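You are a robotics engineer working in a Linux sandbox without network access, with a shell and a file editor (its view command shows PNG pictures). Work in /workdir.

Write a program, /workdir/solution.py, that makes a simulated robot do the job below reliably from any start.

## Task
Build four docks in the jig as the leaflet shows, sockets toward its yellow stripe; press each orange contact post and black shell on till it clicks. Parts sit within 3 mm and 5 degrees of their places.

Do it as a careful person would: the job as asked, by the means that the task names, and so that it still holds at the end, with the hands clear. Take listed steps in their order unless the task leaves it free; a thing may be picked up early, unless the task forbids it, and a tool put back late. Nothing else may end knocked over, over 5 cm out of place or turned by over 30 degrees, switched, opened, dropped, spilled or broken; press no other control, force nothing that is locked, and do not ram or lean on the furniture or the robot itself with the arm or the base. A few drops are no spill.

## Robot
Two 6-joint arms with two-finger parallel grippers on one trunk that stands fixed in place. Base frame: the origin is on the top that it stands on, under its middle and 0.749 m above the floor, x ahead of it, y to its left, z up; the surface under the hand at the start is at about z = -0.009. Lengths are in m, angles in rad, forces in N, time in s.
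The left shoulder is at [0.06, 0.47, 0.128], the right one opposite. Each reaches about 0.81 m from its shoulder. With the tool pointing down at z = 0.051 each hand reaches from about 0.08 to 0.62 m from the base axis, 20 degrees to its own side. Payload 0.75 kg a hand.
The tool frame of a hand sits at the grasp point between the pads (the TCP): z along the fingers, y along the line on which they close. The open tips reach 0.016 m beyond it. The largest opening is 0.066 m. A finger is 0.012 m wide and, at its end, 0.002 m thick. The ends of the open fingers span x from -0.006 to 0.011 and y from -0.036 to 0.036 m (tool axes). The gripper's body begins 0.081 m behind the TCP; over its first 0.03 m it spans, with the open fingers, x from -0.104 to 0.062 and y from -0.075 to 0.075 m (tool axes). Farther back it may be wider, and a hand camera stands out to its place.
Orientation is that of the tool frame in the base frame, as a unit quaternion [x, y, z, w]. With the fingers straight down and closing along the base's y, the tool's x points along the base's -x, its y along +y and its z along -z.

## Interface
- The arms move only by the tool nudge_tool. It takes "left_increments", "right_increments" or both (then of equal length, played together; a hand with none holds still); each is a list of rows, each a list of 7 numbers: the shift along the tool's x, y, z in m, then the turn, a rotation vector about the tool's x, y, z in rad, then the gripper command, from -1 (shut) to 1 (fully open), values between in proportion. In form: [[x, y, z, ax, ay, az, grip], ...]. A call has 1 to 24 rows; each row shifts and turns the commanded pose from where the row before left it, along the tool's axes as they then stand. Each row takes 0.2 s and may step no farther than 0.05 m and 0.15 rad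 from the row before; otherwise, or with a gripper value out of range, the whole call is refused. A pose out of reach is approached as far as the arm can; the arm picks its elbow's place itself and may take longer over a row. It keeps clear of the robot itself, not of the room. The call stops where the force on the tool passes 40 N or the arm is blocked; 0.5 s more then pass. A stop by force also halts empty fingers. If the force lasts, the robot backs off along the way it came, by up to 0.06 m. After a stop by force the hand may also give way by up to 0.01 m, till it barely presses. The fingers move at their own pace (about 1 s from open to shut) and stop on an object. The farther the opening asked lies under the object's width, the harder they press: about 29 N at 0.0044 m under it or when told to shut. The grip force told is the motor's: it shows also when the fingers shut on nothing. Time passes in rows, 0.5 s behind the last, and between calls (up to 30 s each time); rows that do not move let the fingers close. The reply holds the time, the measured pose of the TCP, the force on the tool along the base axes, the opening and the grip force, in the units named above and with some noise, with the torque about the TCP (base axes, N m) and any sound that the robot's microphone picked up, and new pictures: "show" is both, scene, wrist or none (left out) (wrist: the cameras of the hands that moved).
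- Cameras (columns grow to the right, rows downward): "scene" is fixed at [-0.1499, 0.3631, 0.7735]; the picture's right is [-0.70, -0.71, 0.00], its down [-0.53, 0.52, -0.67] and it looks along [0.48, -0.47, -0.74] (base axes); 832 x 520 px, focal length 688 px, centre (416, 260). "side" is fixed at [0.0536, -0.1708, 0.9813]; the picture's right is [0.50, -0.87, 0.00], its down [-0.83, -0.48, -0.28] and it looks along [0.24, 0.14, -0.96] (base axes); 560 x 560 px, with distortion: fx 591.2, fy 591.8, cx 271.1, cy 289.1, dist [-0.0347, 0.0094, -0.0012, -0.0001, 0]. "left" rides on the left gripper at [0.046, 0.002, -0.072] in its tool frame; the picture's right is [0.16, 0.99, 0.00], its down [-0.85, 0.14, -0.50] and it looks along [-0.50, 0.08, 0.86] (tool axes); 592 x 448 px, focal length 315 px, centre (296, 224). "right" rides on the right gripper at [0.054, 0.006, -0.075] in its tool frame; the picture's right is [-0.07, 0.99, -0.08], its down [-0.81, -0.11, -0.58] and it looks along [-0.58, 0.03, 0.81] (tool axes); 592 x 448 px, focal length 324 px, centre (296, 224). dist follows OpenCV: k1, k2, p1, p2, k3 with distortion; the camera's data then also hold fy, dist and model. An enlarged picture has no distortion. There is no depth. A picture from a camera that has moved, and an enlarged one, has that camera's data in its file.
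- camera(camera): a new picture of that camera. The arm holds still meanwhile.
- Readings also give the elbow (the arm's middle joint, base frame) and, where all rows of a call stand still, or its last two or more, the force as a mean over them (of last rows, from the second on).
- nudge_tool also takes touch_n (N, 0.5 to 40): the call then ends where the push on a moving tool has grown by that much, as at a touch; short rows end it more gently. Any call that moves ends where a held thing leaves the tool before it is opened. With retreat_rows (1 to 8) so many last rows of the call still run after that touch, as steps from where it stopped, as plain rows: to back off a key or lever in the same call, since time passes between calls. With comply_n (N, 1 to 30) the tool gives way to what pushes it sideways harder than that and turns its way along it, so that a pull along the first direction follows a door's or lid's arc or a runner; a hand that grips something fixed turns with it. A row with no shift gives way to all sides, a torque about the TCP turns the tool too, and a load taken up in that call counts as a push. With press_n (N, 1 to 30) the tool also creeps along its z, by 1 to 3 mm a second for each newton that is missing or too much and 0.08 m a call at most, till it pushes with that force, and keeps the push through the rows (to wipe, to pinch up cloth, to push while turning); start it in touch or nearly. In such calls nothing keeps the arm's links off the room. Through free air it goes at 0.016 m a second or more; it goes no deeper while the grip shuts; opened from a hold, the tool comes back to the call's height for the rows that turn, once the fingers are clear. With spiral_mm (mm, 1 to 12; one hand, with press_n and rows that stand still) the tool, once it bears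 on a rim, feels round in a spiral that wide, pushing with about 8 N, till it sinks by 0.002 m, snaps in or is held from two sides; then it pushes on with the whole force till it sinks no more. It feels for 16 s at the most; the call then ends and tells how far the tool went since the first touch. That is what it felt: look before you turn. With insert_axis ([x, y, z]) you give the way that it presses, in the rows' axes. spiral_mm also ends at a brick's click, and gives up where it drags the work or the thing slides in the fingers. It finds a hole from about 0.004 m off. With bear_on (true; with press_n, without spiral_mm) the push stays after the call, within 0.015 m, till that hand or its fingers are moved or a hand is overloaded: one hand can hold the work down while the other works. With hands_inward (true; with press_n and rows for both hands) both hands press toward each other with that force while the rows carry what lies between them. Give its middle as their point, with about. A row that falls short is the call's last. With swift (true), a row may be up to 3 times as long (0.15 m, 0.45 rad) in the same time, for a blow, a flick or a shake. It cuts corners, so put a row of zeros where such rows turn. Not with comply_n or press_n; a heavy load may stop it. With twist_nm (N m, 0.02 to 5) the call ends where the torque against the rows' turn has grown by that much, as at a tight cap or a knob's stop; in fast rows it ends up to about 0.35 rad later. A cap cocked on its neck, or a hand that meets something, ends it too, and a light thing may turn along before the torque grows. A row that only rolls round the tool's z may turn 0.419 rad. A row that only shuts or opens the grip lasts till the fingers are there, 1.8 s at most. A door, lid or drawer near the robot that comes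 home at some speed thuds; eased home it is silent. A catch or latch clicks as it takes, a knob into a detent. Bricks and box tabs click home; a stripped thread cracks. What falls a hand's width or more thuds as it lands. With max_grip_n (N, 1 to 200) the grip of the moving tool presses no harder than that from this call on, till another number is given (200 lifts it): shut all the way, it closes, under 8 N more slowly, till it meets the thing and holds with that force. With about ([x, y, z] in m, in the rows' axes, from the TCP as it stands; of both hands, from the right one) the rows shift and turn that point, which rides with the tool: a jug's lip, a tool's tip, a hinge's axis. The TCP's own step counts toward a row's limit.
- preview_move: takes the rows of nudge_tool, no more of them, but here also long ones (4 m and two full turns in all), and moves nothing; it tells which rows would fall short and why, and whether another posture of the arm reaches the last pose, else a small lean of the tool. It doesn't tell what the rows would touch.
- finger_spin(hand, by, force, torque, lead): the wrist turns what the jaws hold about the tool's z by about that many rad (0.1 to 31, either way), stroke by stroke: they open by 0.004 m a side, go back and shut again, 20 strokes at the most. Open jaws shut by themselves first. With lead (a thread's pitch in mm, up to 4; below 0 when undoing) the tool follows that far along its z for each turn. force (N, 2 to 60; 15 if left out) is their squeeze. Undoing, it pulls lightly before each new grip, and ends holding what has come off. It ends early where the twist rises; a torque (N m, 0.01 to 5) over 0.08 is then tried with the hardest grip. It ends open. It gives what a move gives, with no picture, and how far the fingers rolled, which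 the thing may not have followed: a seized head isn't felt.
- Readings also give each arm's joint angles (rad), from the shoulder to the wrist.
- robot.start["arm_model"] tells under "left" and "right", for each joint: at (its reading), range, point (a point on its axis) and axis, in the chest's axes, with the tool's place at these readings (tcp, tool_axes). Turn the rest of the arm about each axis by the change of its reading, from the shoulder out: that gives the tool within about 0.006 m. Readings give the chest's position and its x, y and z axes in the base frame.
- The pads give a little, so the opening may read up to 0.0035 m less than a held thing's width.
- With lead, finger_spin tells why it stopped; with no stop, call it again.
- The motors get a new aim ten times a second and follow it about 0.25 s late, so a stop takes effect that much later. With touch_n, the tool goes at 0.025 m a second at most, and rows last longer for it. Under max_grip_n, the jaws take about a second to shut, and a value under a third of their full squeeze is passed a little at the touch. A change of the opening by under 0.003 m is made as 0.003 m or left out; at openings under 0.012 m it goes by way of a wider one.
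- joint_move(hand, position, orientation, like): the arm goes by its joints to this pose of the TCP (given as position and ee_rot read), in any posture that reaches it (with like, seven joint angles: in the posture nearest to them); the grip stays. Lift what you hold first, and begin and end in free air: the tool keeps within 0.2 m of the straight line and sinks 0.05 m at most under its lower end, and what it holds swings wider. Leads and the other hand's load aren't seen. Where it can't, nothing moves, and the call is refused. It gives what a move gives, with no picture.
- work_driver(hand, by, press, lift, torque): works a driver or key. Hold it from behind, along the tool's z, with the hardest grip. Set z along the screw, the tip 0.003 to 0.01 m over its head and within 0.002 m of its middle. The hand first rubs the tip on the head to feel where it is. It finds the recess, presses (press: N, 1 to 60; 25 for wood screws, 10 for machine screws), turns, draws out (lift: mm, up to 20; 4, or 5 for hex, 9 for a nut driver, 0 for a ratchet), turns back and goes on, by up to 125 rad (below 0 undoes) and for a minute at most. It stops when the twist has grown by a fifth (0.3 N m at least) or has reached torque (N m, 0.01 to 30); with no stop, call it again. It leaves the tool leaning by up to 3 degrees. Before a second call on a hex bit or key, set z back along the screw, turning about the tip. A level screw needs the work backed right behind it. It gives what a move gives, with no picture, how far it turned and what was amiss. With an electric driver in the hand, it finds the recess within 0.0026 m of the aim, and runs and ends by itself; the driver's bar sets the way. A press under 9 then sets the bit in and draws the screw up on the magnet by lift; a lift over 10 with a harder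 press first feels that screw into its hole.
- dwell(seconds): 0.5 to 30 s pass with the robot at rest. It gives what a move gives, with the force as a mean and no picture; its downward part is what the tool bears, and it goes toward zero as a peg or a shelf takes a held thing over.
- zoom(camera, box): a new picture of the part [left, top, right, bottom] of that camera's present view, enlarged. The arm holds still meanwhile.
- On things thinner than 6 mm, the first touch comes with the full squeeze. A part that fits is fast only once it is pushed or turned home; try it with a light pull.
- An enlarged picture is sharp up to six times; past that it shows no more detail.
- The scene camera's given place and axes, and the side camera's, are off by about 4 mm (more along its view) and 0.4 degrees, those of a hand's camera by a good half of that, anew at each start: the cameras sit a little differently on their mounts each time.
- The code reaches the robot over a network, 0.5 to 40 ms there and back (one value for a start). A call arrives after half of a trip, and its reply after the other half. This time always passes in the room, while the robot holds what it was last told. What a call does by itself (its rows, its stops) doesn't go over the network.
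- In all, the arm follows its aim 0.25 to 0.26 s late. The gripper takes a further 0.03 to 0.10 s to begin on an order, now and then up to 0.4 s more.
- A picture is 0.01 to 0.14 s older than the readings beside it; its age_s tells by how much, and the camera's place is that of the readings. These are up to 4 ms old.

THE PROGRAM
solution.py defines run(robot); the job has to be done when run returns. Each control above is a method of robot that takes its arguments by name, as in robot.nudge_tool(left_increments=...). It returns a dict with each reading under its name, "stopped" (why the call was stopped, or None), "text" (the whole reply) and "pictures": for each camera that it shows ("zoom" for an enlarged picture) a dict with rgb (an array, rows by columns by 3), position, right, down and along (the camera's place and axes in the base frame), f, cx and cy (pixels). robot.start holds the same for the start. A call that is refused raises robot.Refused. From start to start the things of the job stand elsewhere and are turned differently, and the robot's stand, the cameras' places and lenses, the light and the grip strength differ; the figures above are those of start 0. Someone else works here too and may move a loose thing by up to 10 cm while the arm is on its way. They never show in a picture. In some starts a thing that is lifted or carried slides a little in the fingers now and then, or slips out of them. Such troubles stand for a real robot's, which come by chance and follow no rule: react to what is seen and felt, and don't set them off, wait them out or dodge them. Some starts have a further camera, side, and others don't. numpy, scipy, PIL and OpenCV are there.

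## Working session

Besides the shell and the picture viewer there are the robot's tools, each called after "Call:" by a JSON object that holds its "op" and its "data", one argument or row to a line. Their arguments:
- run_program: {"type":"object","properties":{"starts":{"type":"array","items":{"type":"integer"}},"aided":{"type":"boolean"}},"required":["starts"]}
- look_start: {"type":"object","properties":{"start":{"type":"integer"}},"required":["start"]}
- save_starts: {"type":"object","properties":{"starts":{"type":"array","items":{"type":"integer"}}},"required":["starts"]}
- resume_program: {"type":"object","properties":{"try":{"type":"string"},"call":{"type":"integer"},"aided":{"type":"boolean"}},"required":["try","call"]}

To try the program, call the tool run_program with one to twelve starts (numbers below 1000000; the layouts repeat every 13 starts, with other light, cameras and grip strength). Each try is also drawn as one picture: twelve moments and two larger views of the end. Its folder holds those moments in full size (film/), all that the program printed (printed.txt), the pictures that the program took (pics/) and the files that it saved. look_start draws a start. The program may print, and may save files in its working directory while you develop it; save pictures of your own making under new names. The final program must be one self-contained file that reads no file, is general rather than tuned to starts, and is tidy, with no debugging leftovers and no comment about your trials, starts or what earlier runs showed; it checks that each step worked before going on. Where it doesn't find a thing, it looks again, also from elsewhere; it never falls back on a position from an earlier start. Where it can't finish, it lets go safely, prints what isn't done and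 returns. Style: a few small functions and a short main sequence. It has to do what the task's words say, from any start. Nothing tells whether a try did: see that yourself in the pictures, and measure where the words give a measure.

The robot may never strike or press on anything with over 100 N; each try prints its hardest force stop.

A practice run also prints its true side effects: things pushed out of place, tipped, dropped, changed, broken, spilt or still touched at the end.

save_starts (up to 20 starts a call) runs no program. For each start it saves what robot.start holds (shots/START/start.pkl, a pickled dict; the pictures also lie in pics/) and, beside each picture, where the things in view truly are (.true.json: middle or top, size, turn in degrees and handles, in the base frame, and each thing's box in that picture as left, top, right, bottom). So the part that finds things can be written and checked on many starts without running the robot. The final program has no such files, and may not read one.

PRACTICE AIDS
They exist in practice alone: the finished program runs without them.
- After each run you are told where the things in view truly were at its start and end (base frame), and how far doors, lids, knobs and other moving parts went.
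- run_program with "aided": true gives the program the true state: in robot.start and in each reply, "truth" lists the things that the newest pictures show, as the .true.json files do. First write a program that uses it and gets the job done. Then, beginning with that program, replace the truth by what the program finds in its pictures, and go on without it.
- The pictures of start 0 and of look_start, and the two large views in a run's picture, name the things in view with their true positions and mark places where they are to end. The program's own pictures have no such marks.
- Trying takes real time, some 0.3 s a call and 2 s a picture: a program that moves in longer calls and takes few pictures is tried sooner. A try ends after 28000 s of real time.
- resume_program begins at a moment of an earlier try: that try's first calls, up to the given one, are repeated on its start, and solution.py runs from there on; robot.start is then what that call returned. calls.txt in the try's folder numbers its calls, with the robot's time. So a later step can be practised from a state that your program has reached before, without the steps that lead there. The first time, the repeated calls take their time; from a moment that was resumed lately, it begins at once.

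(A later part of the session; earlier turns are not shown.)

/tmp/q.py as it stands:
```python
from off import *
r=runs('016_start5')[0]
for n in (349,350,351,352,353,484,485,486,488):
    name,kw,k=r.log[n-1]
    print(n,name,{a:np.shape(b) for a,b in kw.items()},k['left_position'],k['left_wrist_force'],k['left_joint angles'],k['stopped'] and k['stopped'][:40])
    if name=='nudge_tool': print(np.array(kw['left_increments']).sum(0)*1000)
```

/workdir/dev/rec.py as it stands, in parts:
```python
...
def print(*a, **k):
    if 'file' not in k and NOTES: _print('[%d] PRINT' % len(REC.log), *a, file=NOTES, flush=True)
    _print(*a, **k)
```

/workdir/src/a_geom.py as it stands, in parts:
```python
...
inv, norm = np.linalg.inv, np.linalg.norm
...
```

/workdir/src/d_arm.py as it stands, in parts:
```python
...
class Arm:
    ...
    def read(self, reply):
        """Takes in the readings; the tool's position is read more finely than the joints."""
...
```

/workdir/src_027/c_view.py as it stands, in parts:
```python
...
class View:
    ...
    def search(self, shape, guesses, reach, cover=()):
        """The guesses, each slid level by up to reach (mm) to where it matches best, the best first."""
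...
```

Call:
{"op": "run_program", "data": {
  "starts": [100,101,102,103,104,105,106,107,108,109]
}}

```text
start 100: the program ran to its end; ended at 2552 s after 1158 calls; force stops 1, the hardest at 40 N; side effects: none; picture: runs/028_start100/film.png
truly, at the start (base frame, m): base plate middle [0.219, 0.169, 0.007], turned 31.0 degrees; circuit board middle [0.351, 0.068, 0.009], turned -90.0 degrees; ring weight middle [0.294, 0.103, 0.001], turned 60.0 degrees; base plate middle [0.22, 0.258, 0.007], turned -97.0 degrees; circuit board middle [0.344, 0.004, 0.009], turned -56.0 degrees; ring weight middle [0.283, 0.074, 0.005], turned -90.0 degrees; base plate middle [0.311, 0.161, 0.007], turned 119.0 degrees; circuit board middle [0.35, -0.069, 0.009], turned -90.0 degrees; ring weight middle [0.283, 0.031, 0.005], turned -90.0 degrees; base plate middle [0.319, 0.265, 0.007], turned -83.0 degrees; circuit board middle [0.362, -0.142, 0.009], turned 59.0 degrees; ring weight middle [0.286, -0.028, 0.001], turned 46.0 degrees; contact post middle [0.295, -0.117, 0.002], turned -82.0 degrees; dock shell middle [0.214, -0.247, 0.018], turned 86.0 degrees; contact post middle [0.298, -0.091, 0.002], turned 158.0 degrees; dock shell middle [0.212, -0.324, 0.018], turned -8.0 degrees
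truly, at the end (base frame, m): base plate middle [0.195, -0.14, 0.02], turned -90.0 degrees; circuit board middle [0.196, 0.003, 0.021], turned -90.0 degrees; ring weight middle [0.207, 0.002, 0.021], turned 112.0 degrees; base plate middle [0.196, 0.072, 0.02], turned -90.0 degrees; circuit board middle [0.196, 0.072, 0.021], turned -90.0 degrees; ring weight middle [0.206, -0.069, 0.021], turned -113.0 degrees; base plate middle [0.195, -0.069, 0.02], turned -90.0 degrees; circuit board middle [0.196, -0.069, 0.021], turned -91.0 degrees; ring weight middle [0.206, 0.072, 0.021], turned -90.0 degrees; base plate middle [0.196, 0.002, 0.02], turned -90.0 degrees; circuit board middle [0.195, -0.14, 0.021], turned -90.0 degrees; ring weight middle [0.205, -0.14, 0.021], turned 138.0 degrees; contact post middle [0.187, 0.003, 0.036], turned 90.0 degrees; dock shell middle [0.196, 0.072, 0.034], turned -90.0 degrees; contact post middle [0.187, -0.069, 0.036], turned -91.0 degrees; dock shell middle [0.195, -0.069, 0.034], turned -91.0 degrees
Setback: the left arm stopped: stopped in row 5 (left hand): the held thing left the tool; the commanded pose is now the measured one.
Setback: the left arm stopped: stopped in row 2 (left hand): the force on the tool passed its limit at 40 N (the readings are from after the stop); the commanded pose is now the measured one.
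Dock 1 is done.
Dock 2 is done.
Dock 3 is done.
Dock 4 is done.
calls 1158 real 4153 in robot 3634 cpu 389 MB [253, 222]

start 101: the program ran to its end; ended at 2944 s after 1311 calls; force stops 0; side effects: none; picture: runs/028_start101/film.png
truly, at the start (base frame, m): base plate middle [0.226, 0.179, 0.01], turned -29.0 degrees; circuit board middle [0.374, 0.11, 0.012], turned 119.0 degrees; ring weight middle [0.335, 0.148, 0.005], turned 173.0 degrees; base plate middle [0.253, 0.27, 0.01], turned -72.0 degrees; circuit board middle [0.393, 0.042, 0.012], turned -72.0 degrees; ring weight middle [0.305, 0.116, 0.005], turned -95.0 degrees; base plate middle [0.306, 0.207, 0.01], turned 127.0 degrees; circuit board middle [0.403, -0.025, 0.012], turned -81.0 degrees; ring weight middle [0.323, 0.061, 0.008], turned -81.0 degrees; base plate middle [0.36, 0.313, 0.012], turned 120.0 degrees; circuit board middle [0.413, -0.091, 0.012], turned -81.0 degrees; ring weight middle [0.34, 0.034, 0.005], turned 109.0 degrees; contact post middle [0.342, -0.207, 0.005], turned -128.0 degrees; dock shell middle [0.275, -0.209, 0.021], turned -31.0 degrees; contact post middle [0.327, -0.002, 0.005], turned -137.0 degrees; dock shell middle [0.29, -0.299, 0.021], turned 103.0 degrees
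truly, at the end (base frame, m): base plate middle [0.232, 0.087, 0.023], turned -81.0 degrees; circuit board middle [0.233, 0.087, 0.024], turned -80.0 degrees; ring weight middle [0.242, 0.089, 0.024], turned 164.0 degrees; base plate middle [0.264, -0.117, 0.023], turned -81.0 degrees; circuit board middle [0.243, 0.018, 0.024], turned -81.0 degrees; ring weight middle [0.253, 0.02, 0.024], turned -62.0 degrees; base plate middle [0.253, -0.05, 0.023], turned -81.0 degrees; circuit board middle [0.254, -0.05, 0.024], turned -81.0 degrees; ring weight middle [0.263, -0.048, 0.024], turned -83.0 degrees; base plate middle [0.242, 0.019, 0.023], turned -81.0 degrees; circuit board middle [0.264, -0.118, 0.024], turned -81.0 degrees; ring weight middle [0.274, -0.117, 0.024], turned -157.0 degrees; contact post middle [0.255, -0.119, 0.038], turned -81.0 degrees; dock shell middle [0.242, 0.019, 0.037], turned -82.0 degrees; contact post middle [0.234, 0.017, 0.038], turned -81.0 degrees; dock shell middle [0.232, 0.087, 0.037], turned -81.0 degrees
Setback: the left arm stopped: stopped in row 24 (left hand): the held thing left the tool; the commanded pose is now the measured one.
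Setback: a board was not gripped.
Dock 1 is done.
Dock 2 is done.
Dock 3 is done.
Dock 4 is done.
calls 1311 real 4838 in robot 4152 cpu 515 MB [257, 227]

start 102: the program ran to its end; ended at 2351 s after 1062 calls; force stops 0; side effects: none; picture: runs/028_start102/film.png
truly, at the start (base frame, m): base plate middle [0.276, 0.203, 0.011], turned -118.0 degrees; circuit board middle [0.405, 0.093, 0.013], turned -93.0 degrees; ring weight middle [0.348, 0.132, 0.005], turned 168.0 degrees; base plate middle [0.272, 0.28, 0.011], turned -96.0 degrees; circuit board middle [0.401, 0.025, 0.013], turned -93.0 degrees; ring weight middle [0.338, 0.103, 0.009], turned -93.0 degrees; base plate middle [0.365, 0.2, 0.011], turned 143.0 degrees; circuit board middle [0.397, -0.053, 0.013], turned 114.0 degrees; ring weight middle [0.335, 0.059, 0.009], turned -93.0 degrees; base plate middle [0.412, 0.274, 0.011], turned 170.0 degrees; circuit board middle [0.393, -0.113, 0.013], turned -93.0 degrees; ring weight middle [0.332, 0.015, 0.009], turned -93.0 degrees; contact post middle [0.161, -0.191, 0.0], turned -20.0 degrees; dock shell middle [0.248, -0.226, 0.022], turned 48.0 degrees; contact post middle [0.309, -0.079, 0.018], turned -100.0 degrees; dock shell middle [0.22, -0.3, 0.022], turned 111.0 degrees
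truly, at the end (base frame, m): base plate middle [0.251, 0.105, 0.025], turned -93.0 degrees; circuit board middle [0.251, 0.105, 0.025], turned -93.0 degrees; ring weight middle [0.261, 0.105, 0.026], turned -102.0 degrees; base plate middle [0.238, -0.106, 0.025], turned -93.0 degrees; circuit board middle [0.248, 0.035, 0.025], turned -93.0 degrees; ring weight middle [0.253, -0.037, 0.026], turned -90.0 degrees; base plate middle [0.242, -0.036, 0.025], turned -93.0 degrees; circuit board middle [0.238, -0.106, 0.025], turned -93.0 degrees; ring weight middle [0.258, 0.034, 0.026], turned -93.0 degrees; base plate middle [0.247, 0.034, 0.025], turned -93.0 degrees; circuit board middle [0.244, -0.037, 0.025], turned -94.0 degrees; ring weight middle [0.248, -0.107, 0.026], turned -74.0 degrees; contact post middle [0.239, 0.035, 0.04], turned -93.0 degrees; dock shell middle [0.251, 0.105, 0.039], turned -93.0 degrees; contact post middle [0.241, 0.105, 0.04], turned -92.0 degrees; dock shell middle [0.238, -0.106, 0.039], turned -93.0 degrees
Dock 1 is done.
Dock 2 is done.
Dock 3 is done.
Dock 4 is done.
calls 1062 real 3868 in robot 3400 cpu 338 MB [239, 239]

start 103: the program ran to its end; ended at 2578 s after 1123 calls; force stops 1, the hardest at 40 N; side effects: none; picture: runs/028_start103/film.png
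truly, at the start (base frame, m): base plate middle [0.186, 0.202, 0.015], turned 104.0 degrees; circuit board middle [0.366, 0.128, 0.018], turned -77.0 degrees; ring weight middle [0.286, 0.163, 0.013], turned -77.0 degrees; base plate middle [0.185, 0.285, 0.015], turned -119.0 degrees; circuit board middle [0.381, 0.059, 0.018], turned -77.0 degrees; ring weight middle [0.302, 0.134, 0.009], turned 129.0 degrees; base plate middle [0.316, 0.229, 0.015], turned -100.0 degrees; circuit board middle [0.397, -0.011, 0.018], turned -77.0 degrees; ring weight middle [0.315, 0.087, 0.009], turned -109.0 degrees; base plate middle [0.32, 0.332, 0.015], turned 33.0 degrees; circuit board middle [0.412, -0.08, 0.018], turned -77.0 degrees; ring weight middle [0.316, 0.03, 0.013], turned -77.0 degrees; contact post middle [0.312, -0.03, 0.01], turned -165.0 degrees; dock shell middle [0.281, -0.224, 0.027], turned -61.0 degrees; contact post middle [0.389, -0.147, 0.01], turned -29.0 degrees; dock shell middle [0.285, -0.31, 0.027], turned 96.0 degrees
truly, at the end (base frame, m): base plate middle [0.24, -0.048, 0.029], turned -77.0 degrees; circuit board middle [0.208, 0.096, 0.03], turned -77.0 degrees; ring weight middle [0.234, 0.026, 0.03], turned -8.0 degrees; base plate middle [0.256, -0.119, 0.029], turned -77.0 degrees; circuit board middle [0.225, 0.023, 0.03], turned -77.0 degrees; ring weight middle [0.218, 0.098, 0.03], turned 74.0 degrees; base plate middle [0.208, 0.095, 0.029], turned -77.0 degrees; circuit board middle [0.24, -0.047, 0.03], turned -77.0 degrees; ring weight middle [0.251, -0.045, 0.03], turned -163.0 degrees; base plate middle [0.224, 0.024, 0.029], turned -77.0 degrees; circuit board middle [0.257, -0.119, 0.03], turned -77.0 degrees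; ring weight middle [0.266, -0.117, 0.03], turned -55.0 degrees; contact post middle [0.215, 0.021, 0.045], turned -77.0 degrees; dock shell middle [0.256, -0.119, 0.044], turned -77.0 degrees; contact post middle [0.231, -0.049, 0.045], turned 103.0 degrees; dock shell middle [0.208, 0.095, 0.044], turned -77.0 degrees
Setback: the left arm stopped: stopped in row 2 (left hand): the force on the tool passed its limit at 40 N (the readings are from after the stop); the commanded pose is now the measured one.
Dock 1 is done.
Dock 2 is done.
Dock 3 is done.
Dock 4 is done.
calls 1123 real 4144 in robot 3649 cpu 364 MB [250, 219]

start 104: the program ran to its end; ended at 2980 s after 1362 calls; force stops 1, the hardest at 40 N; side effects: none; picture: runs/028_start104/film.png
truly, at the start (base frame, m): base plate middle [0.25, 0.165, 0.006], turned -108.0 degrees; circuit board middle [0.41, 0.063, 0.008], turned -83.0 degrees; ring weight middle [0.33, 0.122, 0.0], turned -154.0 degrees; base plate middle [0.276, 0.243, 0.006], turned -29.0 degrees; circuit board middle [0.418, -0.005, 0.008], turned -83.0 degrees; ring weight middle [0.342, 0.061, 0.004], turned -83.0 degrees; base plate middle [0.354, 0.167, 0.006], turned -109.0 degrees; circuit board middle [0.426, -0.073, 0.008], turned -83.0 degrees; ring weight middle [0.333, 0.029, 0.0], turned -47.0 degrees; base plate middle [0.369, 0.239, 0.006], turned -66.0 degrees; circuit board middle [0.435, -0.141, 0.008], turned -83.0 degrees; ring weight middle [0.355, -0.009, 0.0], turned -35.0 degrees; contact post middle [0.354, -0.09, 0.013], turned 96.0 degrees; dock shell middle [0.315, -0.267, 0.017], turned -49.0 degrees; contact post middle [0.38, -0.126, 0.001], turned 176.0 degrees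; dock shell middle [0.302, -0.343, 0.017], turned 90.0 degrees
truly, at the end (base frame, m): base plate middle [0.282, -0.161, 0.019], turned -83.0 degrees; circuit board middle [0.267, -0.021, 0.02], turned -81.0 degrees; base plate middle [0.274, -0.092, 0.019], turned -83.0 degrees; circuit board middle [0.276, -0.092, 0.02], turned -83.0 degrees; ring weight middle [0.276, -0.02, 0.02], turned -83.0 degrees; base plate middle [0.257, 0.047, 0.019], turned -83.0 degrees; circuit board middle [0.283, -0.161, 0.02], turned -84.0 degrees; ring weight middle [0.285, -0.091, 0.02], turned -16.0 degrees; base plate middle [0.266, -0.022, 0.019], turned -82.0 degrees; circuit board middle [0.257, 0.048, 0.02], turned -83.0 degrees; ring weight middle [0.292, -0.16, 0.02], turned 55.0 degrees; contact post middle [0.248, 0.046, 0.035], turned 98.0 degrees; dock shell middle [0.266, -0.022, 0.034], turned -81.0 degrees; contact post middle [0.257, -0.023, 0.035], turned 100.0 degrees; dock shell middle [0.257, 0.047, 0.034], turned -83.0 degrees; contact post middle [0.266, -0.093, 0.035], turned 97.0 degrees
Setback: the left arm stopped: stopped in row 4 (left hand): the force on the tool passed its limit at 40 N (the readings are from after the stop); the commanded pose is now the measured one.
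Setback: a board was not gripped.
Setback: a plate is not where it was.
Setback: the fingers did not get round a post.
Dock 1 is done.
Dock 2 is done.
Dock 3 is done.
Dock 4 is done.
calls 1362 real 4850 in robot 4178 cpu 510 MB [286, 255]

start 105: the program ran to its end; ended at 2800 s after 1270 calls; force stops 1, the hardest at 40 N; side effects: none; picture: runs/028_start105/film.png
truly, at the start (base frame, m): base plate middle [0.248, 0.194, 0.013], turned -99.0 degrees; circuit board middle [0.399, 0.103, 0.015], turned -87.0 degrees; ring weight middle [0.33, 0.149, 0.011], turned -87.0 degrees; base plate middle [0.253, 0.291, 0.013], turned 132.0 degrees; circuit board middle [0.403, 0.035, 0.015], turned -87.0 degrees; ring weight middle [0.332, 0.105, 0.011], turned -87.0 degrees; base plate middle [0.366, 0.195, 0.013], turned -151.0 degrees; circuit board middle [0.401, -0.031, 0.015], turned -122.0 degrees; ring weight middle [0.348, 0.049, 0.007], turned -50.0 degrees; base plate middle [0.395, 0.271, 0.013], turned 147.0 degrees; circuit board middle [0.41, -0.101, 0.015], turned -87.0 degrees; ring weight middle [0.337, 0.019, 0.011], turned -87.0 degrees; contact post middle [0.324, -0.011, 0.008], turned -97.0 degrees; dock shell middle [0.266, -0.223, 0.024], turned 81.0 degrees; contact post middle [0.354, -0.059, 0.02], turned 86.0 degrees; dock shell middle [0.276, -0.308, 0.024], turned -113.0 degrees
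truly, at the end (base frame, m): base plate middle [0.247, 0.098, 0.026], turned -87.0 degrees; circuit board middle [0.247, 0.099, 0.027], turned -87.0 degrees; ring weight middle [0.261, 0.029, 0.027], turned -87.0 degrees; base plate middle [0.254, -0.042, 0.026], turned -87.0 degrees; circuit board middle [0.251, 0.028, 0.027], turned -87.0 degrees; ring weight middle [0.256, 0.099, 0.027], turned -94.0 degrees; base plate middle [0.258, -0.111, 0.026], turned -87.0 degrees; circuit board middle [0.254, -0.043, 0.027], turned -87.0 degrees; ring weight middle [0.264, -0.042, 0.027], turned -19.0 degrees; base plate middle [0.25, 0.028, 0.026], turned -87.0 degrees; circuit board middle [0.259, -0.11, 0.027], turned -87.0 degrees; ring weight middle [0.268, -0.11, 0.027], turned -65.0 degrees; contact post middle [0.241, 0.028, 0.041], turned -87.0 degrees; dock shell middle [0.254, -0.042, 0.04], turned -87.0 degrees; contact post middle [0.237, 0.098, 0.041], turned 94.0 degrees; dock shell middle [0.25, 0.028, 0.04], turned -87.0 degrees
Setback: the right arm stopped: stopped in row 2 (right hand): the force on the tool passed its limit at 40 N (the readings are from after the stop); the commanded pose is now the measured one.
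Dock 1 is done.
Dock 2 is done.
Dock 3 is done.
Dock 4 is done.
calls 1270 real 4459 in robot 3836 cpu 455 MB [278, 247]

start 106: the program ran to its end; ended at 2803 s after 1323 calls; force stops 2, the hardest at 40 N; side effects: none; picture: runs/028_start106/film.png
truly, at the start (base frame, m): base plate middle [0.288, 0.128, 0.012], turned -174.0 degrees; circuit board middle [0.423, 0.042, 0.014], turned -84.0 degrees; ring weight middle [0.342, 0.093, 0.009], turned 4.0 degrees; base plate middle [0.266, 0.221, 0.012], turned 64.0 degrees; circuit board middle [0.43, -0.025, 0.014], turned -84.0 degrees; ring weight middle [0.351, 0.058, 0.006], turned 129.0 degrees; base plate middle [0.369, 0.146, 0.012], turned -59.0 degrees; circuit board middle [0.438, -0.092, 0.014], turned -84.0 degrees; ring weight middle [0.361, -0.002, 0.01], turned -84.0 degrees; base plate middle [0.395, 0.221, 0.012], turned -16.0 degrees; circuit board middle [0.445, -0.159, 0.014], turned -84.0 degrees; ring weight middle [0.366, -0.045, 0.01], turned -84.0 degrees; contact post middle [0.353, -0.083, 0.007], turned -174.0 degrees; dock shell middle [0.334, -0.285, 0.023], turned -101.0 degrees; contact post middle [0.364, -0.137, 0.018], turned 91.0 degrees; dock shell middle [0.3, -0.358, 0.023], turned -57.0 degrees
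truly, at the end (base frame, m): base plate middle [0.272, 0.028, 0.025], turned -83.0 degrees; circuit board middle [0.273, 0.029, 0.026], turned -83.0 degrees; ring weight middle [0.289, -0.04, 0.026], turned 77.0 degrees; base plate middle [0.279, -0.041, 0.025], turned -83.0 degrees; circuit board middle [0.281, -0.04, 0.026], turned -83.0 degrees; ring weight middle [0.282, 0.03, 0.026], turned -170.0 degrees; base plate middle [0.288, -0.109, 0.025], turned -84.0 degrees; circuit board middle [0.289, -0.108, 0.026], turned -84.0 degrees; ring weight middle [0.298, -0.108, 0.026], turned -56.0 degrees; base plate middle [0.295, -0.179, 0.025], turned -84.0 degrees; circuit board middle [0.295, -0.179, 0.026], turned -84.0 degrees; ring weight middle [0.305, -0.178, 0.026], turned -83.0 degrees; contact post middle [0.272, -0.041, 0.04], turned -83.0 degrees; dock shell middle [0.295, -0.179, 0.039], turned -84.0 degrees; contact post middle [0.264, 0.027, 0.04], turned 98.0 degrees; dock shell middle [0.279, -0.041, 0.039], turned -83.0 degrees
Setback: the left arm stopped: stopped in row 3 (left hand): the force on the tool passed its limit at 40 N (the readings are from after the stop); the commanded pose is now the measured one.
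Setback: the left arm stopped: stopped in row 2 (left hand): the force on the tool passed its limit at 40 N (the readings are from after the stop); the commanded pose is now the measured one.
Setback: the left arm stopped: stopped in row 7 (left hand): the held thing left the tool; the commanded pose is now the measured one.
Dock 1 is done.
Dock 2 is done.
Dock 3 is done.
Dock 4 is done.
calls 1323 real 4422 in robot 3914 cpu 367 MB [268, 268]

start 107: the program ran to its end; ended at 2804 s after 1176 calls; force stops 0; side effects: none; picture: runs/028_start107/film.png
truly, at the start (base frame, m): base plate middle [0.3, 0.172, 0.009], turned -120.0 degrees; circuit board middle [0.414, 0.047, 0.012], turned -101.0 degrees; ring weight middle [0.342, 0.102, 0.004], turned -10.0 degrees; base plate middle [0.348, 0.355, 0.004], turned 6.0 degrees; circuit board middle [0.401, -0.021, 0.012], turned -101.0 degrees; ring weight middle [0.348, 0.065, 0.008], turned -101.0 degrees; base plate middle [0.38, 0.178, 0.009], turned -137.0 degrees; circuit board middle [0.389, -0.089, 0.012], turned -101.0 degrees; ring weight middle [0.34, 0.022, 0.008], turned -101.0 degrees; base plate middle [0.443, 0.231, 0.009], turned 75.0 degrees; circuit board middle [0.376, -0.157, 0.012], turned -101.0 degrees; ring weight middle [0.347, -0.008, 0.004], turned 37.0 degrees; contact post middle [0.307, -0.057, 0.016], turned -113.0 degrees; dock shell middle [0.218, -0.231, 0.021], turned 3.0 degrees; contact post middle [0.325, -0.17, 0.004], turned -128.0 degrees; dock shell middle [0.197, -0.32, 0.021], turned -61.0 degrees
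truly, at the end (base frame, m): base plate middle [0.262, 0.078, 0.023], turned -101.0 degrees; circuit board middle [0.262, 0.079, 0.024], turned -100.0 degrees; ring weight middle [0.272, 0.077, 0.024], turned -28.0 degrees; base plate middle [0.223, -0.131, 0.023], turned -101.0 degrees; circuit board middle [0.25, 0.01, 0.024], turned -100.0 degrees; ring weight middle [0.259, 0.008, 0.024], turned -99.0 degrees; base plate middle [0.236, -0.061, 0.023], turned -101.0 degrees; circuit board middle [0.237, -0.062, 0.024], turned -101.0 degrees; ring weight middle [0.247, -0.064, 0.024], turned -80.0 degrees; base plate middle [0.249, 0.009, 0.023], turned -101.0 degrees; circuit board middle [0.224, -0.13, 0.024], turned -100.0 degrees; ring weight middle [0.233, -0.132, 0.024], turned 129.0 degrees; contact post middle [0.253, 0.08, 0.038], turned -100.0 degrees; dock shell middle [0.262, 0.078, 0.037], turned -101.0 degrees; contact post middle [0.214, -0.129, 0.038], turned -100.0 degrees; dock shell middle [0.249, 0.009, 0.037], turned -101.0 degrees
Dock 1 is done.
Dock 2 is done.
Dock 3 is done.
Dock 4 is done.
calls 1176 real 4284 in robot 3666 cpu 467 MB [254, 254]

start 108: the program ran to its end; ended at 2141 s after 976 calls; force stops 0; side effects: none; picture: runs/028_start108/film.png
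truly, at the start (base frame, m): base plate middle [0.266, 0.182, 0.009], turned 6.0 degrees; circuit board middle [0.376, 0.04, 0.012], turned -105.0 degrees; ring weight middle [0.323, 0.104, 0.007], turned -105.0 degrees; base plate middle [0.285, 0.254, 0.009], turned -117.0 degrees; circuit board middle [0.359, -0.026, 0.012], turned -105.0 degrees; ring weight middle [0.328, 0.07, 0.004], turned -77.0 degrees; base plate middle [0.364, 0.136, 0.009], turned -107.0 degrees; circuit board middle [0.342, -0.092, 0.012], turned -105.0 degrees; ring weight middle [0.301, 0.02, 0.007], turned -105.0 degrees; base plate middle [0.374, 0.227, 0.009], turned -130.0 degrees; circuit board middle [0.325, -0.158, 0.012], turned -105.0 degrees; ring weight middle [0.291, -0.022, 0.007], turned -105.0 degrees; contact post middle [0.284, -0.054, 0.016], turned -88.0 degrees; dock shell middle [0.153, -0.242, 0.02], turned 58.0 degrees; contact post middle [0.272, -0.095, 0.016], turned 67.0 degrees; dock shell middle [0.113, -0.31, 0.02], turned 158.0 degrees
truly, at the end (base frame, m): base plate middle [0.21, 0.013, 0.023], turned -105.0 degrees; circuit board middle [0.228, 0.081, 0.023], turned -104.0 degrees; ring weight middle [0.22, 0.011, 0.024], turned -124.0 degrees; base plate middle [0.227, 0.08, 0.023], turned -105.0 degrees; circuit board middle [0.193, -0.055, 0.023], turned -104.0 degrees; ring weight middle [0.237, 0.078, 0.024], turned -136.0 degrees; base plate middle [0.175, -0.123, 0.023], turned -104.0 degrees; circuit board middle [0.211, 0.013, 0.023], turned -105.0 degrees; ring weight middle [0.202, -0.057, 0.024], turned -37.0 degrees; base plate middle [0.192, -0.055, 0.023], turned -104.0 degrees; circuit board middle [0.176, -0.124, 0.023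], turned -104.0 degrees; ring weight middle [0.185, -0.126, 0.024], turned -47.0 degrees; contact post middle [0.219, 0.083, 0.038], turned -104.0 degrees; dock shell middle [0.227, 0.08, 0.037], turned -105.0 degrees; contact post middle [0.184, -0.052, 0.038], turned 76.0 degrees; dock shell middle [0.21, 0.013, 0.037], turned -106.0 degrees
Dock 1 is done.
Dock 2 is done.
Dock 3 is done.
Dock 4 is done.
calls 976 real 3542 in robot 3120 cpu 304 MB [240, 240]

start 109: the program ran to its end; ended at 2884 s after 1406 calls; force stops 0; side effects: none; picture: runs/028_start109/film.png
truly, at the start (base frame, m): base plate middle [0.269, 0.197, 0.012], turned -88.0 degrees; circuit board middle [0.416, 0.105, 0.015], turned -83.0 degrees; ring weight middle [0.355, 0.141, 0.006], turned 121.0 degrees; base plate middle [0.253, 0.277, 0.012], turned -113.0 degrees; circuit board middle [0.426, 0.034, 0.015], turned -83.0 degrees; ring weight middle [0.332, 0.12, 0.006], turned 108.0 degrees; base plate middle [0.38, 0.203, 0.012], turned -134.0 degrees; circuit board middle [0.435, -0.037, 0.015], turned -83.0 degrees; ring weight middle [0.352, 0.056, 0.01], turned -83.0 degrees; base plate middle [0.331, 0.3, 0.012], turned -57.0 degrees; circuit board middle [0.444, -0.109, 0.015], turned -83.0 degrees; ring weight middle [0.357, 0.011, 0.01], turned -83.0 degrees; contact post middle [0.383, -0.021, 0.007], turned 8.0 degrees; dock shell middle [0.304, -0.255, 0.024], turned 85.0 degrees; contact post middle [0.405, -0.155, 0.007], turned -154.0 degrees; dock shell middle [0.369, -0.319, 0.024], turned -119.0 degrees
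truly, at the end (base frame, m): base plate middle [0.255, 0.087, 0.026], turned -82.0 degrees; circuit board middle [0.256, 0.087, 0.027], turned -83.0 degrees; ring weight middle [0.275, 0.015, 0.027], turned -41.0 degrees; base plate middle [0.265, 0.013, 0.026], turned -82.0 degrees; circuit board middle [0.266, 0.014, 0.027], turned -83.0 degrees; ring weight middle [0.286, -0.057, 0.027], turned -149.0 degrees; base plate middle [0.284, -0.132, 0.026], turned -83.0 degrees; circuit board middle [0.276, -0.058, 0.027], turned -82.0 degrees; ring weight middle [0.266, 0.088, 0.027], turned -62.0 degrees; base plate middle [0.275, -0.059, 0.026], turned -82.0 degrees; ring weight middle [0.295, -0.131, 0.027], turned -60.0 degrees; contact post middle [0.256, 0.012, 0.042], turned 98.0 degrees; dock shell middle [0.255, 0.087, 0.041], turned -83.0 degrees; contact post middle [0.266, -0.06, 0.042], turned 98.0 degrees; dock shell middle [0.265, 0.013, 0.041], turned -83.0 degrees; contact post middle [0.275, -0.133, 0.042], turned 98.0 degrees
Setback: the left arm stopped: stopped in row 5 (left hand): the held thing left the tool; the commanded pose is now the measured one.
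Setback: the left arm stopped: stopped in row 14 (left hand): the held thing left the tool; the commanded pose is now the measured one.
Setback: the left arm stopped: stopped in row 16 (left hand): the held thing left the tool; the commanded pose is now the measured one.
Dock 1 is done.
Dock 2 is done.
Dock 3 is done.
Dock 4 is done.
calls 1406 real 4701 in robot 4134 cpu 429 MB [268, 237]
```

```bash
cd /workdir/runs; for f in 028_start*/notes.txt; do grep -B7 -A1 'PRINT.*passed its limit' $f | cut -c1-170 | sed "s/^/${f:9:3} /"; done
```

```text
100 [594]   grip 50.0 got 49.9 (-195.2 116.3 26.1 | 0.1 0.0 119.8)
100 [595]   track plate (-194.2 115.1 -14.3 | -0.0 0.0 -150.3) 0.94 moved [0.17 0.11 -0.49|0.0 -0.0 0.1]
100 [597]   track plate (-194.1 115.2 -14.2 | -0.1 0.2 -150.4) 0.92 moved [0.03 0.08 0.09|0.2 -0.1 -0.1]
100 [599]   grip 0.0 got 40.7 (-194.9 115.3 -10.7 | 0.1 -0.4 119.5)
100 [604]   held plate (-194.3 115.9 4.8 | -0.0 5.3 -150.4) 0.90 moved [-0.67 -0.93 1.78|2.0 -4.2 0.2]
100 [609]   push 0 F(-1 2 -1) [0.20 0.38 0.16|-0.0 0.0 0.0] 
100 [610]   grip 44.6 got 44.7 (-193.2 116.7 -11.2 | 4.4 -0.2 119.1)
100 [611] PRINT Setback: the left arm stopped: stopped in row 2 (left hand): the force on the tool passed its limit at 40 N (the readings are from after the stop); the comman
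100 [612]   grip 44.7 got 44.7 (-191.6 116.8 23.4 | 4.5 -0.1 119.1)
103 [802]   grip 51.5 got 52.0 (-315.2 159.5 24.8 | 0.3 -0.4 -159.5)
103 [803]   track plate (-314.5 160.6 -15.5 | -0.2 -0.0 110.6) 0.96 moved [0.03 0.44 -1.09|0.1 -0.2 0.1]
103 [805]   track plate (-314.3 160.7 -15.2 | -0.4 0.0 110.5) 0.96 moved [0.22 0.12 0.24|0.0 -0.1 -0.0]
103 [807]   grip 0.0 got 42.3 (-314.4 159.6 -12.0 | 0.3 0.2 -159.6)
103 [812]   held plate (-312.9 162.3 0.6 | -0.3 -0.2 110.9) 0.94 moved [0.03 -0.04 0.47|-0.0 0.1 0.1]
103 [816]   push 0 F(-0 -1 2) [0.01 -0.00 0.08|0.0 -0.0 -0.2] 
103 [817]   grip 43.6 got 43.5 (-313.3 162.8 -11.1 | -0.5 0.7 -159.8)
103 [818] PRINT Setback: the left arm stopped: stopped in row 2 (left hand): the force on the tool passed its limit at 40 N (the readings are from after the stop); the comman
103 [819]   grip 43.6 got 43.5 (-312.2 163.9 25.5 | -0.8 1.1 -160.1)
104 [137]   track plate (-223.7 8.4 -14.4 | -0.1 0.0 -25.0) 0.96 moved [-0.11 0.57 -0.56|-0.1 0.1 0.0]
104 [139]   track plate (-223.6 8.4 -14.3 | -0.1 -0.0 -25.1) 0.98 moved [0.09 0.01 0.06|0.0 -0.0 -0.1]
104 [141]   grip 0.0 got 40.3 (-223.0 8.9 -10.8 | 0.0 -0.0 64.5)
104 [142]   grip 0.0 got 40.0 (-223.0 8.9 -10.8 | 0.0 -0.0 64.5)
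104 [147]   held plate (-222.1 9.2 -0.6 | -0.1 -0.8 -25.4) 0.93 moved [0.08 0.14 -0.69|-0.5 -0.4 -0.4]
104 [150]   push 0 F(-2 0 4) [-0.01 0.02 -0.00|0.0 0.0 0.1] 
104 [151]   grip 42.1 got 41.8 (-221.4 9.6 -10.0 | 0.2 -0.8 64.5)
104 [152] PRINT Setback: the left arm stopped: stopped in row 4 (left hand): the force on the tool passed its limit at 40 N (the readings are from after the stop); the comman
104 [153]   grip 42.1 got 41.8 (-219.9 10.4 25.8 | 0.1 -1.0 64.6)
105 [414]   grip 49.9 got 49.7 (62.1 -102.5 17.2 | -0.2 0.1 89.9)
105 [415]   track plate (61.9 -100.6 -19.5 | -0.1 0.1 0.0) 0.93 moved [0.42 0.01 0.21|-0.1 0.1 -0.0]
105 [418]   track plate (61.8 -100.5 -19.4 | -0.2 -0.0 0.0) 0.93 moved [-0.13 0.17 0.19|-0.0 -0.1 -0.0]
105 [421]   grip 0.0 got 38.1 (61.3 -99.7 -16.0 | 0.5 -0.2 90.1)
105 [426]   held plate (60.0 -99.6 -2.5 | -0.1 1.2 -0.2) 0.92 moved [0.02 -0.86 0.33|-0.4 0.3 -0.2]
105 [432]   push 0 F(-0 -0 -1) [-0.01 -0.23 -0.02|0.1 -0.0 -0.0] 
105 [433]   grip 41.9 got 41.6 (60.7 -100.0 -15.6 | -0.0 -0.3 90.1)
105 [434] PRINT Setback: the right arm stopped: stopped in row 2 (right hand): the force on the tool passed its limit at 40 N (the readings are from after the stop); the comm
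105 [435]   grip 41.9 got 41.6 (60.4 -100.0 19.7 | 0.4 -0.4 90.3)
106 [132]   track plate (-209.7 111.6 -13.6 | -0.1 -0.1 25.1) 0.96 moved [0.28 0.34 -0.01|-0.1 -0.1 0.0]
106 [134]   track plate (-209.8 111.7 -13.5 | -0.1 -0.1 25.1) 0.97 moved [-0.12 0.08 0.07|0.0 -0.0 0.0]
106 [136]   grip 0.0 got 40.1 (-210.4 111.6 -10.7 | 0.1 0.1 115.1)
106 [137]   grip 0.0 got 39.4 (-210.4 111.6 -10.7 | 0.1 0.1 115.1)
106 [142]   held plate (-209.7 112.8 3.0 | -0.2 -1.4 25.7) 0.94 moved [-0.04 0.06 -1.03|-0.0 -0.4 0.4]
106 [147]   push 0 F(2 -2 2) [-0.04 0.05 0.25|0.1 0.0 0.0] 
106 [148]   grip 41.6 got 41.6 (-210.0 111.6 -9.4 | 0.2 -0.2 114.8)
106 [149] PRINT Setback: the left arm stopped: stopped in row 3 (left hand): the force on the tool passed its limit at 40 N (the readings are from after the stop); the comman
106 [150]   grip 41.6 got 41.6 (-210.5 111.8 27.4 | -0.3 -0.3 114.7)
106 --
106 [390]   grip 49.5 got 50.0 (-209.6 110.6 23.9 | 0.3 0.1 115.4)
106 [391]   track plate (-209.8 111.4 -13.6 | -0.1 -0.1 25.1) 0.97 moved [0.10 0.15 0.02|-0.1 -0.1 -0.0]
106 [393]   track plate (-209.9 111.5 -13.5 | -0.2 -0.1 25.2) 0.97 moved [-0.09 0.13 0.07|-0.0 -0.1 0.0]
106 [395]   grip 0.0 got 40.0 (-209.4 111.1 -10.3 | -0.2 0.6 115.0)
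106 [400]   held plate (-206.8 113.0 5.7 | -2.2 6.0 25.2) 0.88 moved [0.38 0.60 1.99|-5.1 5.4 -0.1]
106 [406]   push 0 F(2 -2 2) [0.07 0.29 0.55|-0.1 -0.2 0.4] 
106 [407]   grip 44.1 got 43.7 (-208.6 111.5 -9.7 | -7.9 -1.8 116.5)
106 [408] PRINT Setback: the left arm stopped: stopped in row 2 (left hand): the force on the tool passed its limit at 40 N (the readings are from after the stop); the comman
106 [409]   grip 44.1 got 43.9 (-208.5 110.7 26.1 | -8.0 -1.9 116.6)
```

```bash
cd /workdir/dev; cat q.py; python q.py 028_start100 597 602; python q.py 028_start104 139 144; python q.py 028_start105 418 424; cd ../runs;  for f in 028_start*/notes.txt; do grep -B4 -A0 'PRINT.*\(left the tool\|not gripped\|get round\|not where\)' $f | cut -c1-150 | sed "s/^/${f:9:3} /"; done
```

```text
from off import *
r=runs(sys.argv[1])[0]
for n in range(int(sys.argv[2]),int(sys.argv[3])+1):
    name,kw,k=r.log[n-1]
    if name=='nudge_tool':
        h=list(kw)[0].split('_')[0];R=np.array(kw[h+'_increments'])
        print(n,h[0],len(R),'sum',(R.sum(0)[:6]*1000).round(1),'g%.1f'%((R[-1,6]+1)*33),'pos',np.array(k[h+'_position'])*1000,'F',k[h+'_wrist_force'],'w%.1f'%(k[h+'_width']*1000),k[h+'_grasp_force'],k.get('heard') or '',(k['stopped'] or '')[:70])
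    else: print(n,name)
597 zoom
598 l 11 sum [-0.4 -0.3 18.7  1.4 -2.8 10.7] g50.0 pos [316.5 167.9  16.7] F [0.0, -0.3, 2.1] w49.9 0.0  
599 l 4 sum [ 0. -0.  0.  0. -0.  0.] g0.0 pos [316.4 168.1  15.7] F [1.4, -1.4, 1.6] w40.7 8.0  
600 l 4 sum [ 0. -0.  0.  0. -0.  0.] g0.0 pos [316.8 167.5  16.5] F [-0.3, -0.3, -0.2] w37.6 33.1  stopped in row 2 (left hand): the force on the tool passed its limit a
601 l 8 sum [ -1.9  -6.5 -49.4  43.6  -7.    4.1] g0.0 pos [318.5 166.2  54.5] F [-1.1, 0.2, -4.0] w37.6 32.5  
602 l 4 sum [  0.3   3.4  13.7 -37.3  16.2  -3.3] g0.0 pos [316.7 166.9  54. ] F [-2.7, 3.4, -0.5] w37.6 32.6  
139 zoom
140 l 11 sum [ 0.7 -1.  18.7 -0.2 -3.   4.9] g50.1 pos [255.5 162.5  15. ] F [0.3, -0.6, 2.2] w50.0 0.0  
141 l 4 sum [ 0. -0. -0. -0. -0.  0.] g0.0 pos [256.  162.7  14.6] F [0.0, 1.4, 1.1] w40.3 7.8  
142 l 4 sum [ 0. -0. -0. -0. -0.  0.] g0.0 pos [256.  162.7  14.6] F [-0.3, 0.8, 1.3] w40.0 30.9  
143 l 8 sum [ -8.   -3.6 -28.4  24.1 -38.2   3.1] g0.0 pos [256.5 162.6  16.8] F [0.3, -1.5, 0.4] w34.9 33.3  stopped in row 4 (left hand): the force on the tool passed its limit a
144 l 7 sum [ -7.7  -3.3 -46.8  25.8 -41.5  -3. ] g0.0 pos [257.3 161.5  51.1] F [0.5, 0.3, -4.6] w34.9 32.9  
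418 zoom
419 r 11 sum [ 1.6 -3.5 28.  30.9  8.1 -7.4] g49.9 pos [160.6 -73.   16.4] F [-0.7, -0.7, 1.3] w49.7 0.2  
420 r 2 sum [ -1.7   4.   -8.6 -29.8 -10.2   3.2] g49.9 pos [160.4 -71.5  16.1] F [-0.2, 2.1, -0.1] w49.7 0.1  
421 r 4 sum [ 0. -0.  0. -0. -0.  0.] g0.0 pos [160.9 -71.2  16.1] F [0.9, 2.3, 0.4] w38.1 4.2  
422 r 4 sum [ 0. -0.  0. -0. -0.  0.] g0.0 pos [160.9 -71.1  17. ] F [0.0, -1.1, 1.3] w34.7 32.5  stopped in row 2 (right hand): the force on the tool passed its limit 
423 r 8 sum [ -5.2   5.7 -55.6 -41.9 -17.5   4.5] g0.0 pos [161.6 -69.4  60.6] F [0.1, -0.7, -3.8] w34.7 32.4  
424 r 4 sum [ 4.1 -2.7 16.5 46.7 21.3  1.6] g0.0 pos [159.8 -69.4  58.9] F [-0.9, -5.6, 0.1] w34.7 32.8  
100 [570]   track plate (-298.1 123.7 -14.0 | 0.3 -0.1 7.5) 0.90 moved [0.14 -0.03 0.24|0.1 -0.1 -0.1]
100 [572]   grip 0.0 got 40.7 (-298.9 122.6 -11.7 | -0.1 0.1 97.4)
100 [573]   grip 0.0 got 40.0 (-298.9 122.6 -11.7 | -0.1 0.1 97.4)
100 [575]   held plate (-298.2 124.5 -1.0 | 0.5 -0.1 7.4) 0.91 moved [-0.03 -0.11 0.07|0.0 0.0 0.1]
100 [576] PRINT Setback: the left arm stopped: stopped in row 5 (left hand): the held thing left the tool; the commanded pose is now the measured one.
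101 [969]   track plate (-307.1 161.9 -11.8 | -3.9 -0.8 -158.9) 0.92 moved [-0.13 -0.02 0.31|-0.1 -0.0 0.0]
101 [972]   grip 0.0 got 35.0 (-305.8 163.1 -5.5 | -0.1 3.9 -68.4)
101 [973]   grip 0.0 got 34.3 (-306.1 163.4 -5.4 | -0.1 4.0 -68.3)
101 [975]   held plate (-304.4 163.7 1.1 | -4.1 -0.0 -158.8) 0.88 moved [0.21 0.20 -0.20|0.1 -0.3 0.0]
101 [978] PRINT Setback: the left arm stopped: stopped in row 24 (left hand): the held thing left the tool; the commanded pose is now the measured one.
101 --
101 [1029]   track board (-33.5 150.3 -7.7 | -0.4 -0.1 9.6) 0.92 moved [-0.25 0.17 0.33|-0.4 -0.2 -0.3]
101 [1031]   track board (-33.2 150.4 -7.5 | -0.6 -0.3 9.6) 0.91 moved [0.34 0.09 0.27|-0.1 -0.2 0.0]
101 [1034]   grip 0.0 got 21.1 (-33.1 142.1 -4.5 | 0.0 -7.2 99.9)
101 [1035]   grip 28.9 got 29.3 (-33.2 142.4 -4.7 | 0.1 -7.3 99.9)
101 [1035] PRINT Setback: a board was not gripped.
104 [732]   track board (-35.5 153.2 -5.6 | 0.1 0.0 0.0) 0.91 moved [0.16 0.32 0.05|0.1 0.0 -0.1]
104 [738]   track board (-35.6 153.5 -5.5 | 0.1 0.0 -0.0) 0.91 moved [-0.07 0.27 0.10|0.0 0.0 -0.0]
104 [741]   grip 0.0 got 23.4 (-34.6 143.4 -3.5 | -0.7 -8.4 90.1)
104 [742]   grip 29.2 got 29.5 (-34.2 142.8 -3.5 | -0.9 -8.3 90.1)
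104 [742] PRINT Setback: a board was not gripped.
104 --
104 [997]   identify plate (-281.1 134.9 -15.1 | -0.4 -0.1 16.7) 0.91 ok
104 [997] PLAN plate 1 3.33 left (-281.1 134.6 -13.8 | -0.0 -0.0 16.7) grip (0.0 0.0 4.0 | 0.0 0.0 90.0) to (-35.3 0.0 0.0 | 0.0 0.0 0.0) spare 14 cpu 0.1
104 [999]   grip 50.1 got 49.7 (-278.5 137.9 24.0 | 0.2 -0.1 106.7)
104 [1000]   track plate (-293.2 140.6 -16.3 | -0.0 -0.0 16.3) 0.13 moved [-12.10 5.99 -2.52|-0.0 -0.0 -0.4]
104 [1000] PRINT Setback: a plate is not where it was.
104 --
104 [1130] PLAN post 1 20.71 right (95.8 99.0 -7.3 | 90.0 0.0 -100.4) grip (-0.0 -1.0 16.1 | -90.0 90.0 0.0) to (63.4 -85.1 -15.6 | 90.0 -0.0 -10.4) spare
104 [1133]   grip 27.3 got 27.7 (77.3 100.7 20.4 | -0.1 0.1 -10.1)
104 [1134]   track post (94.7 100.3 -7.9 | 89.7 0.1 -100.8) 0.91 moved [-1.12 1.35 -0.60|0.1 0.3 -0.4]
104 [1139]   track post (95.3 100.4 -8.4 | 89.6 0.1 -100.7) 0.98 moved [0.61 0.10 -0.51|0.0 0.1 0.1]
104 [1144] PRINT Setback: the fingers did not get round a post.
106 [952]   track plate (-296.6 19.9 -13.5 | -0.3 -0.1 147.7) 0.97 moved [0.25 1.33 0.04|0.4 -0.1 0.1]
106 [954]   track plate (-296.6 19.8 -13.9 | -0.3 -0.2 147.7) 0.97 moved [-0.04 -0.16 -0.37|-0.0 0.0 0.0]
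106 [956]   grip 0.0 got 40.0 (-296.6 19.4 -11.7 | -0.4 0.1 -122.2)
106 [957]   grip 0.0 got 39.4 (-296.6 19.4 -11.7 | -0.4 0.1 -122.2)
106 [958] PRINT Setback: the left arm stopped: stopped in row 7 (left hand): the held thing left the tool; the commanded pose is now the measured one.
109 [463]   track plate (-299.3 22.8 -14.7 | -0.2 0.0 -29.9) 0.94 moved [0.00 -0.02 0.17|0.0 -0.0 -0.0]
109 [468]   grip 0.0 got 37.6 (-300.0 23.1 -10.4 | -0.2 0.4 60.0)
109 [469]   grip 0.0 got 36.7 (-300.1 23.6 -10.4 | -0.0 0.3 59.8)
109 [471]   held plate (-300.0 23.8 -1.8 | 0.3 -0.1 -30.0) 0.91 moved [-0.01 0.10 0.42|0.1 -0.1 -0.2]
109 [474] PRINT Setback: the left arm stopped: stopped in row 5 (left hand): the held thing left the tool; the commanded pose is now the measured one.
109 --
109 [744]   track plate (-311.3 103.1 -14.5 | -0.2 -0.1 26.1) 0.92 moved [0.06 -0.10 0.29|-0.0 -0.1 -0.0]
109 [748]   grip 0.0 got 37.2 (-310.1 103.2 -9.0 | -0.8 0.1 116.0)
109 [749]   grip 0.0 got 36.7 (-310.1 103.2 -9.0 | -0.8 0.1 116.0)
109 [751]   held plate (-310.1 103.6 -2.5 | -0.1 -0.3 26.1) 0.89 moved [-0.11 -0.05 0.09|0.1 -0.0 0.0]
109 [756] PRINT Setback: the left arm stopped: stopped in row 14 (left hand): the held thing left the tool; the commanded pose is now the measured one.
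109 --
109 [1147]   track ring (-151.2 105.3 -14.3 | -0.0 -0.1 -6.7) 0.95 moved [-0.26 0.06 -0.00|-0.0 -0.0 0.5]
109 [1151]   grip 0.0 got 17.2 (-150.6 106.3 -9.1 | 0.0 -1.0 53.7)
109 [1152]   grip 0.0 got 16.7 (-150.1 105.6 -9.1 | -0.2 -0.9 53.7)
109 [1154]   held ring (-150.0 105.2 -3.1 | 0.6 -0.6 -6.8) 0.89 moved [-0.07 0.08 -0.75|0.5 -0.4 -0.1]
109 [1156] PRINT Setback: the left arm stopped: stopped in row 16 (left hand): the held thing left the tool; the commanded pose is now the measured one.
```

```bash
cd /workdir/dev; cat > y1.py <<'E'
import re,glob,sys,numpy as np
from scipy.spatial.transform import Rotation
kind=sys.argv[2]
def P(s):
    v=[float(x) for x in re.search(r'\(([^)]*)\)',s).group(1).replace('|','').split()];T=np.eye(4);T[:3,3]=v[:3];T[:3,:3]=Rotation.from_euler('xyz',v[3:],degrees=True).as_matrix();return T
out=[]
for f in sorted(glob.glob('/workdir/runs/%s/notes.txt'%sys.argv[1])):
    L=open(f).read().split('CHECKPOINT')
    for blk in L:
        ls=blk.split('\n');pl=[l for l in ls if 'PLAN '+kind in l]
        g=[i for i,l in enumerate(ls) if 'grip 0.0 got' in l]
        if not pl or not g: continue
        tr=[l for l in ls[:g[0]] if 'track '+kind in l]
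        op=[l for l in ls[:g[0]] if '  grip ' in l][-1];w0=float(op.split()[2])-float(pl[-1].split('spare')[1].split()[0])
        rel=np.linalg.inv(P(tr[-1]))@P(ls[g[0]])
        w=[float(ls[i].split()[4])-w0 for i in g[:2]]
        sb=[l for l in ls if 'Setback' in l]
        ev='' if not sb else 'LEFT' if 'left the tool' in sb[0] else 'FORCE' if 'limit' in sb[0] else sb[0].split('Setback:')[1][:28]
        out.append((rel[2,3],w[0],w[-1],ev,f.split('/')[-2],ls[g[0]].split()[0],rel[:2,3].round(1),P(pl[-1].split('grip')[1])[2,3]))
out.sort(key=lambda o:o[0]-o[7])
print(len(out))
for lo,hi in zip([-9,-1.5,-1,-.5,0,.5,1,1.5],[-1.5,-1,-.5,0,.5,1,1.5,9]):
    o=[x for x in out if lo<=x[0]-x[7]<hi]
    print('dz',lo,hi,len(o),'wide',sum(x[1]>1.5 for x in o),'still wide',sum(x[2]>1.5 for x in o),[(x[3],round(x[1],1)) for x in o if x[3]])
print(np.histogram([x[1] for x in out],np.arange(-3,9,.5))[0])
E
for k in plate board ring post shell; do echo $k; python y1.py '02[1-8]*' $k; done
```

```text
plate
181
dz -9 -1.5 24 wide 24 still wide 24 [('LEFT', 4.5), ('LEFT', 4.7), ('FORCE', 4.6)]
dz -1.5 -1 32 wide 32 still wide 29 [('FORCE', 4.3), ('FORCE', 4.6)]
dz -1 -0.5 45 wide 40 still wide 37 [('FORCE', 4.8), ('FORCE', 4.5), ('FORCE', 2.2)]
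dz -0.5 0 29 wide 15 still wide 11 [('FORCE', 4.2), ('FORCE', 4.7)]
dz 0 0.5 32 wide 10 still wide 4 [('LEFT', -0.2), ('LEFT', -0.5)]
dz 0.5 1 9 wide 1 still wide 1 []
dz 1 1.5 5 wide 0 still wide 0 [('LEFT', -0.6)]
dz 1.5 9 5 wide 0 still wide 0 [('LEFT', -0.5), ('LEFT', -0.3)]
[ 0  0  0  0 17 40  1  0  1  4  8  1  0  9 42 58  0  0  0  0  0  0  0]
board
146
dz -9 -1.5 14 wide 2 still wide 2 [(' a board was not gripped.', 8.2), (' a board was not gripped.', 6.2)]
dz -1.5 -1 18 wide 0 still wide 0 []
dz -1 -0.5 28 wide 0 still wide 0 []
dz -0.5 0 26 wide 0 still wide 0 []
dz 0 0.5 29 wide 0 still wide 0 []
dz 0.5 1 19 wide 0 still wide 0 [('FORCE', -0.1)]
dz 1 1.5 3 wide 0 still wide 0 []
dz 1.5 9 9 wide 0 still wide 0 []
[  0   0   0   0  11 123  10   0   0   0   0   0   0   0   0   0   0   0
   1   0   0   0   1]
ring
149
dz -9 -1.5 17 wide 0 still wide 0 []
dz -1.5 -1 15 wide 0 still wide 0 []
dz -1 -0.5 26 wide 0 still wide 0 []
dz -0.5 0 34 wide 0 still wide 0 []
dz 0 0.5 28 wide 0 still wide 0 [(' a ring has slipped.', -0.8)]
dz 0.5 1 16 wide 0 still wide 0 []
dz 1 1.5 5 wide 0 still wide 0 []
dz 1.5 9 8 wide 0 still wide 0 [('LEFT', -1.9)]
[ 0  6 51 39 49  4  0  0  0  0  0  0  0  0  0  0  0  0  0  0  0  0  0]
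post
292
dz -9 -1.5 23 wide 0 still wide 0 []
dz -1.5 -1 33 wide 0 still wide 0 []
dz -1 -0.5 43 wide 0 still wide 0 [(' the board in nest 2 has mov', -0.3)]
dz -0.5 0 72 wide 1 still wide 0 [('FORCE', -0.3)]
dz 0 0.5 73 wide 0 still wide 0 [('LEFT', 0.3)]
dz 0.5 1 37 wide 0 still wide 0 []
dz 1 1.5 5 wide 0 still wide 0 []
dz 1.5 9 6 wide 0 still wide 0 []
[  0   0   0   8  77 176  12  15   2   0   0   0   0   1   0   0   0   0
   0   0   0   0   0]
shell
146
dz -9 -1.5 22 wide 0 still wide 0 []
dz -1.5 -1 19 wide 0 still wide 0 []
dz -1 -0.5 31 wide 0 still wide 0 []
dz -0.5 0 36 wide 0 still wide 0 []
dz 0 0.5 15 wide 0 still wide 0 [(' the right arm stopped: out ', -2.1), (' a pose is out of the right ', -2.0)]
dz 0.5 1 12 wide 0 still wide 0 [('FORCE', -2.5)]
dz 1 1.5 7 wide 0 still wide 0 []
dz 1.5 9 4 wide 0 still wide 0 [(' a pose is out of the right ', -2.2)]
[ 1 22 66 44  1  0  0  0  0  0  0  0  0  0  0  0  0  0  0  0  0  0  0]
```

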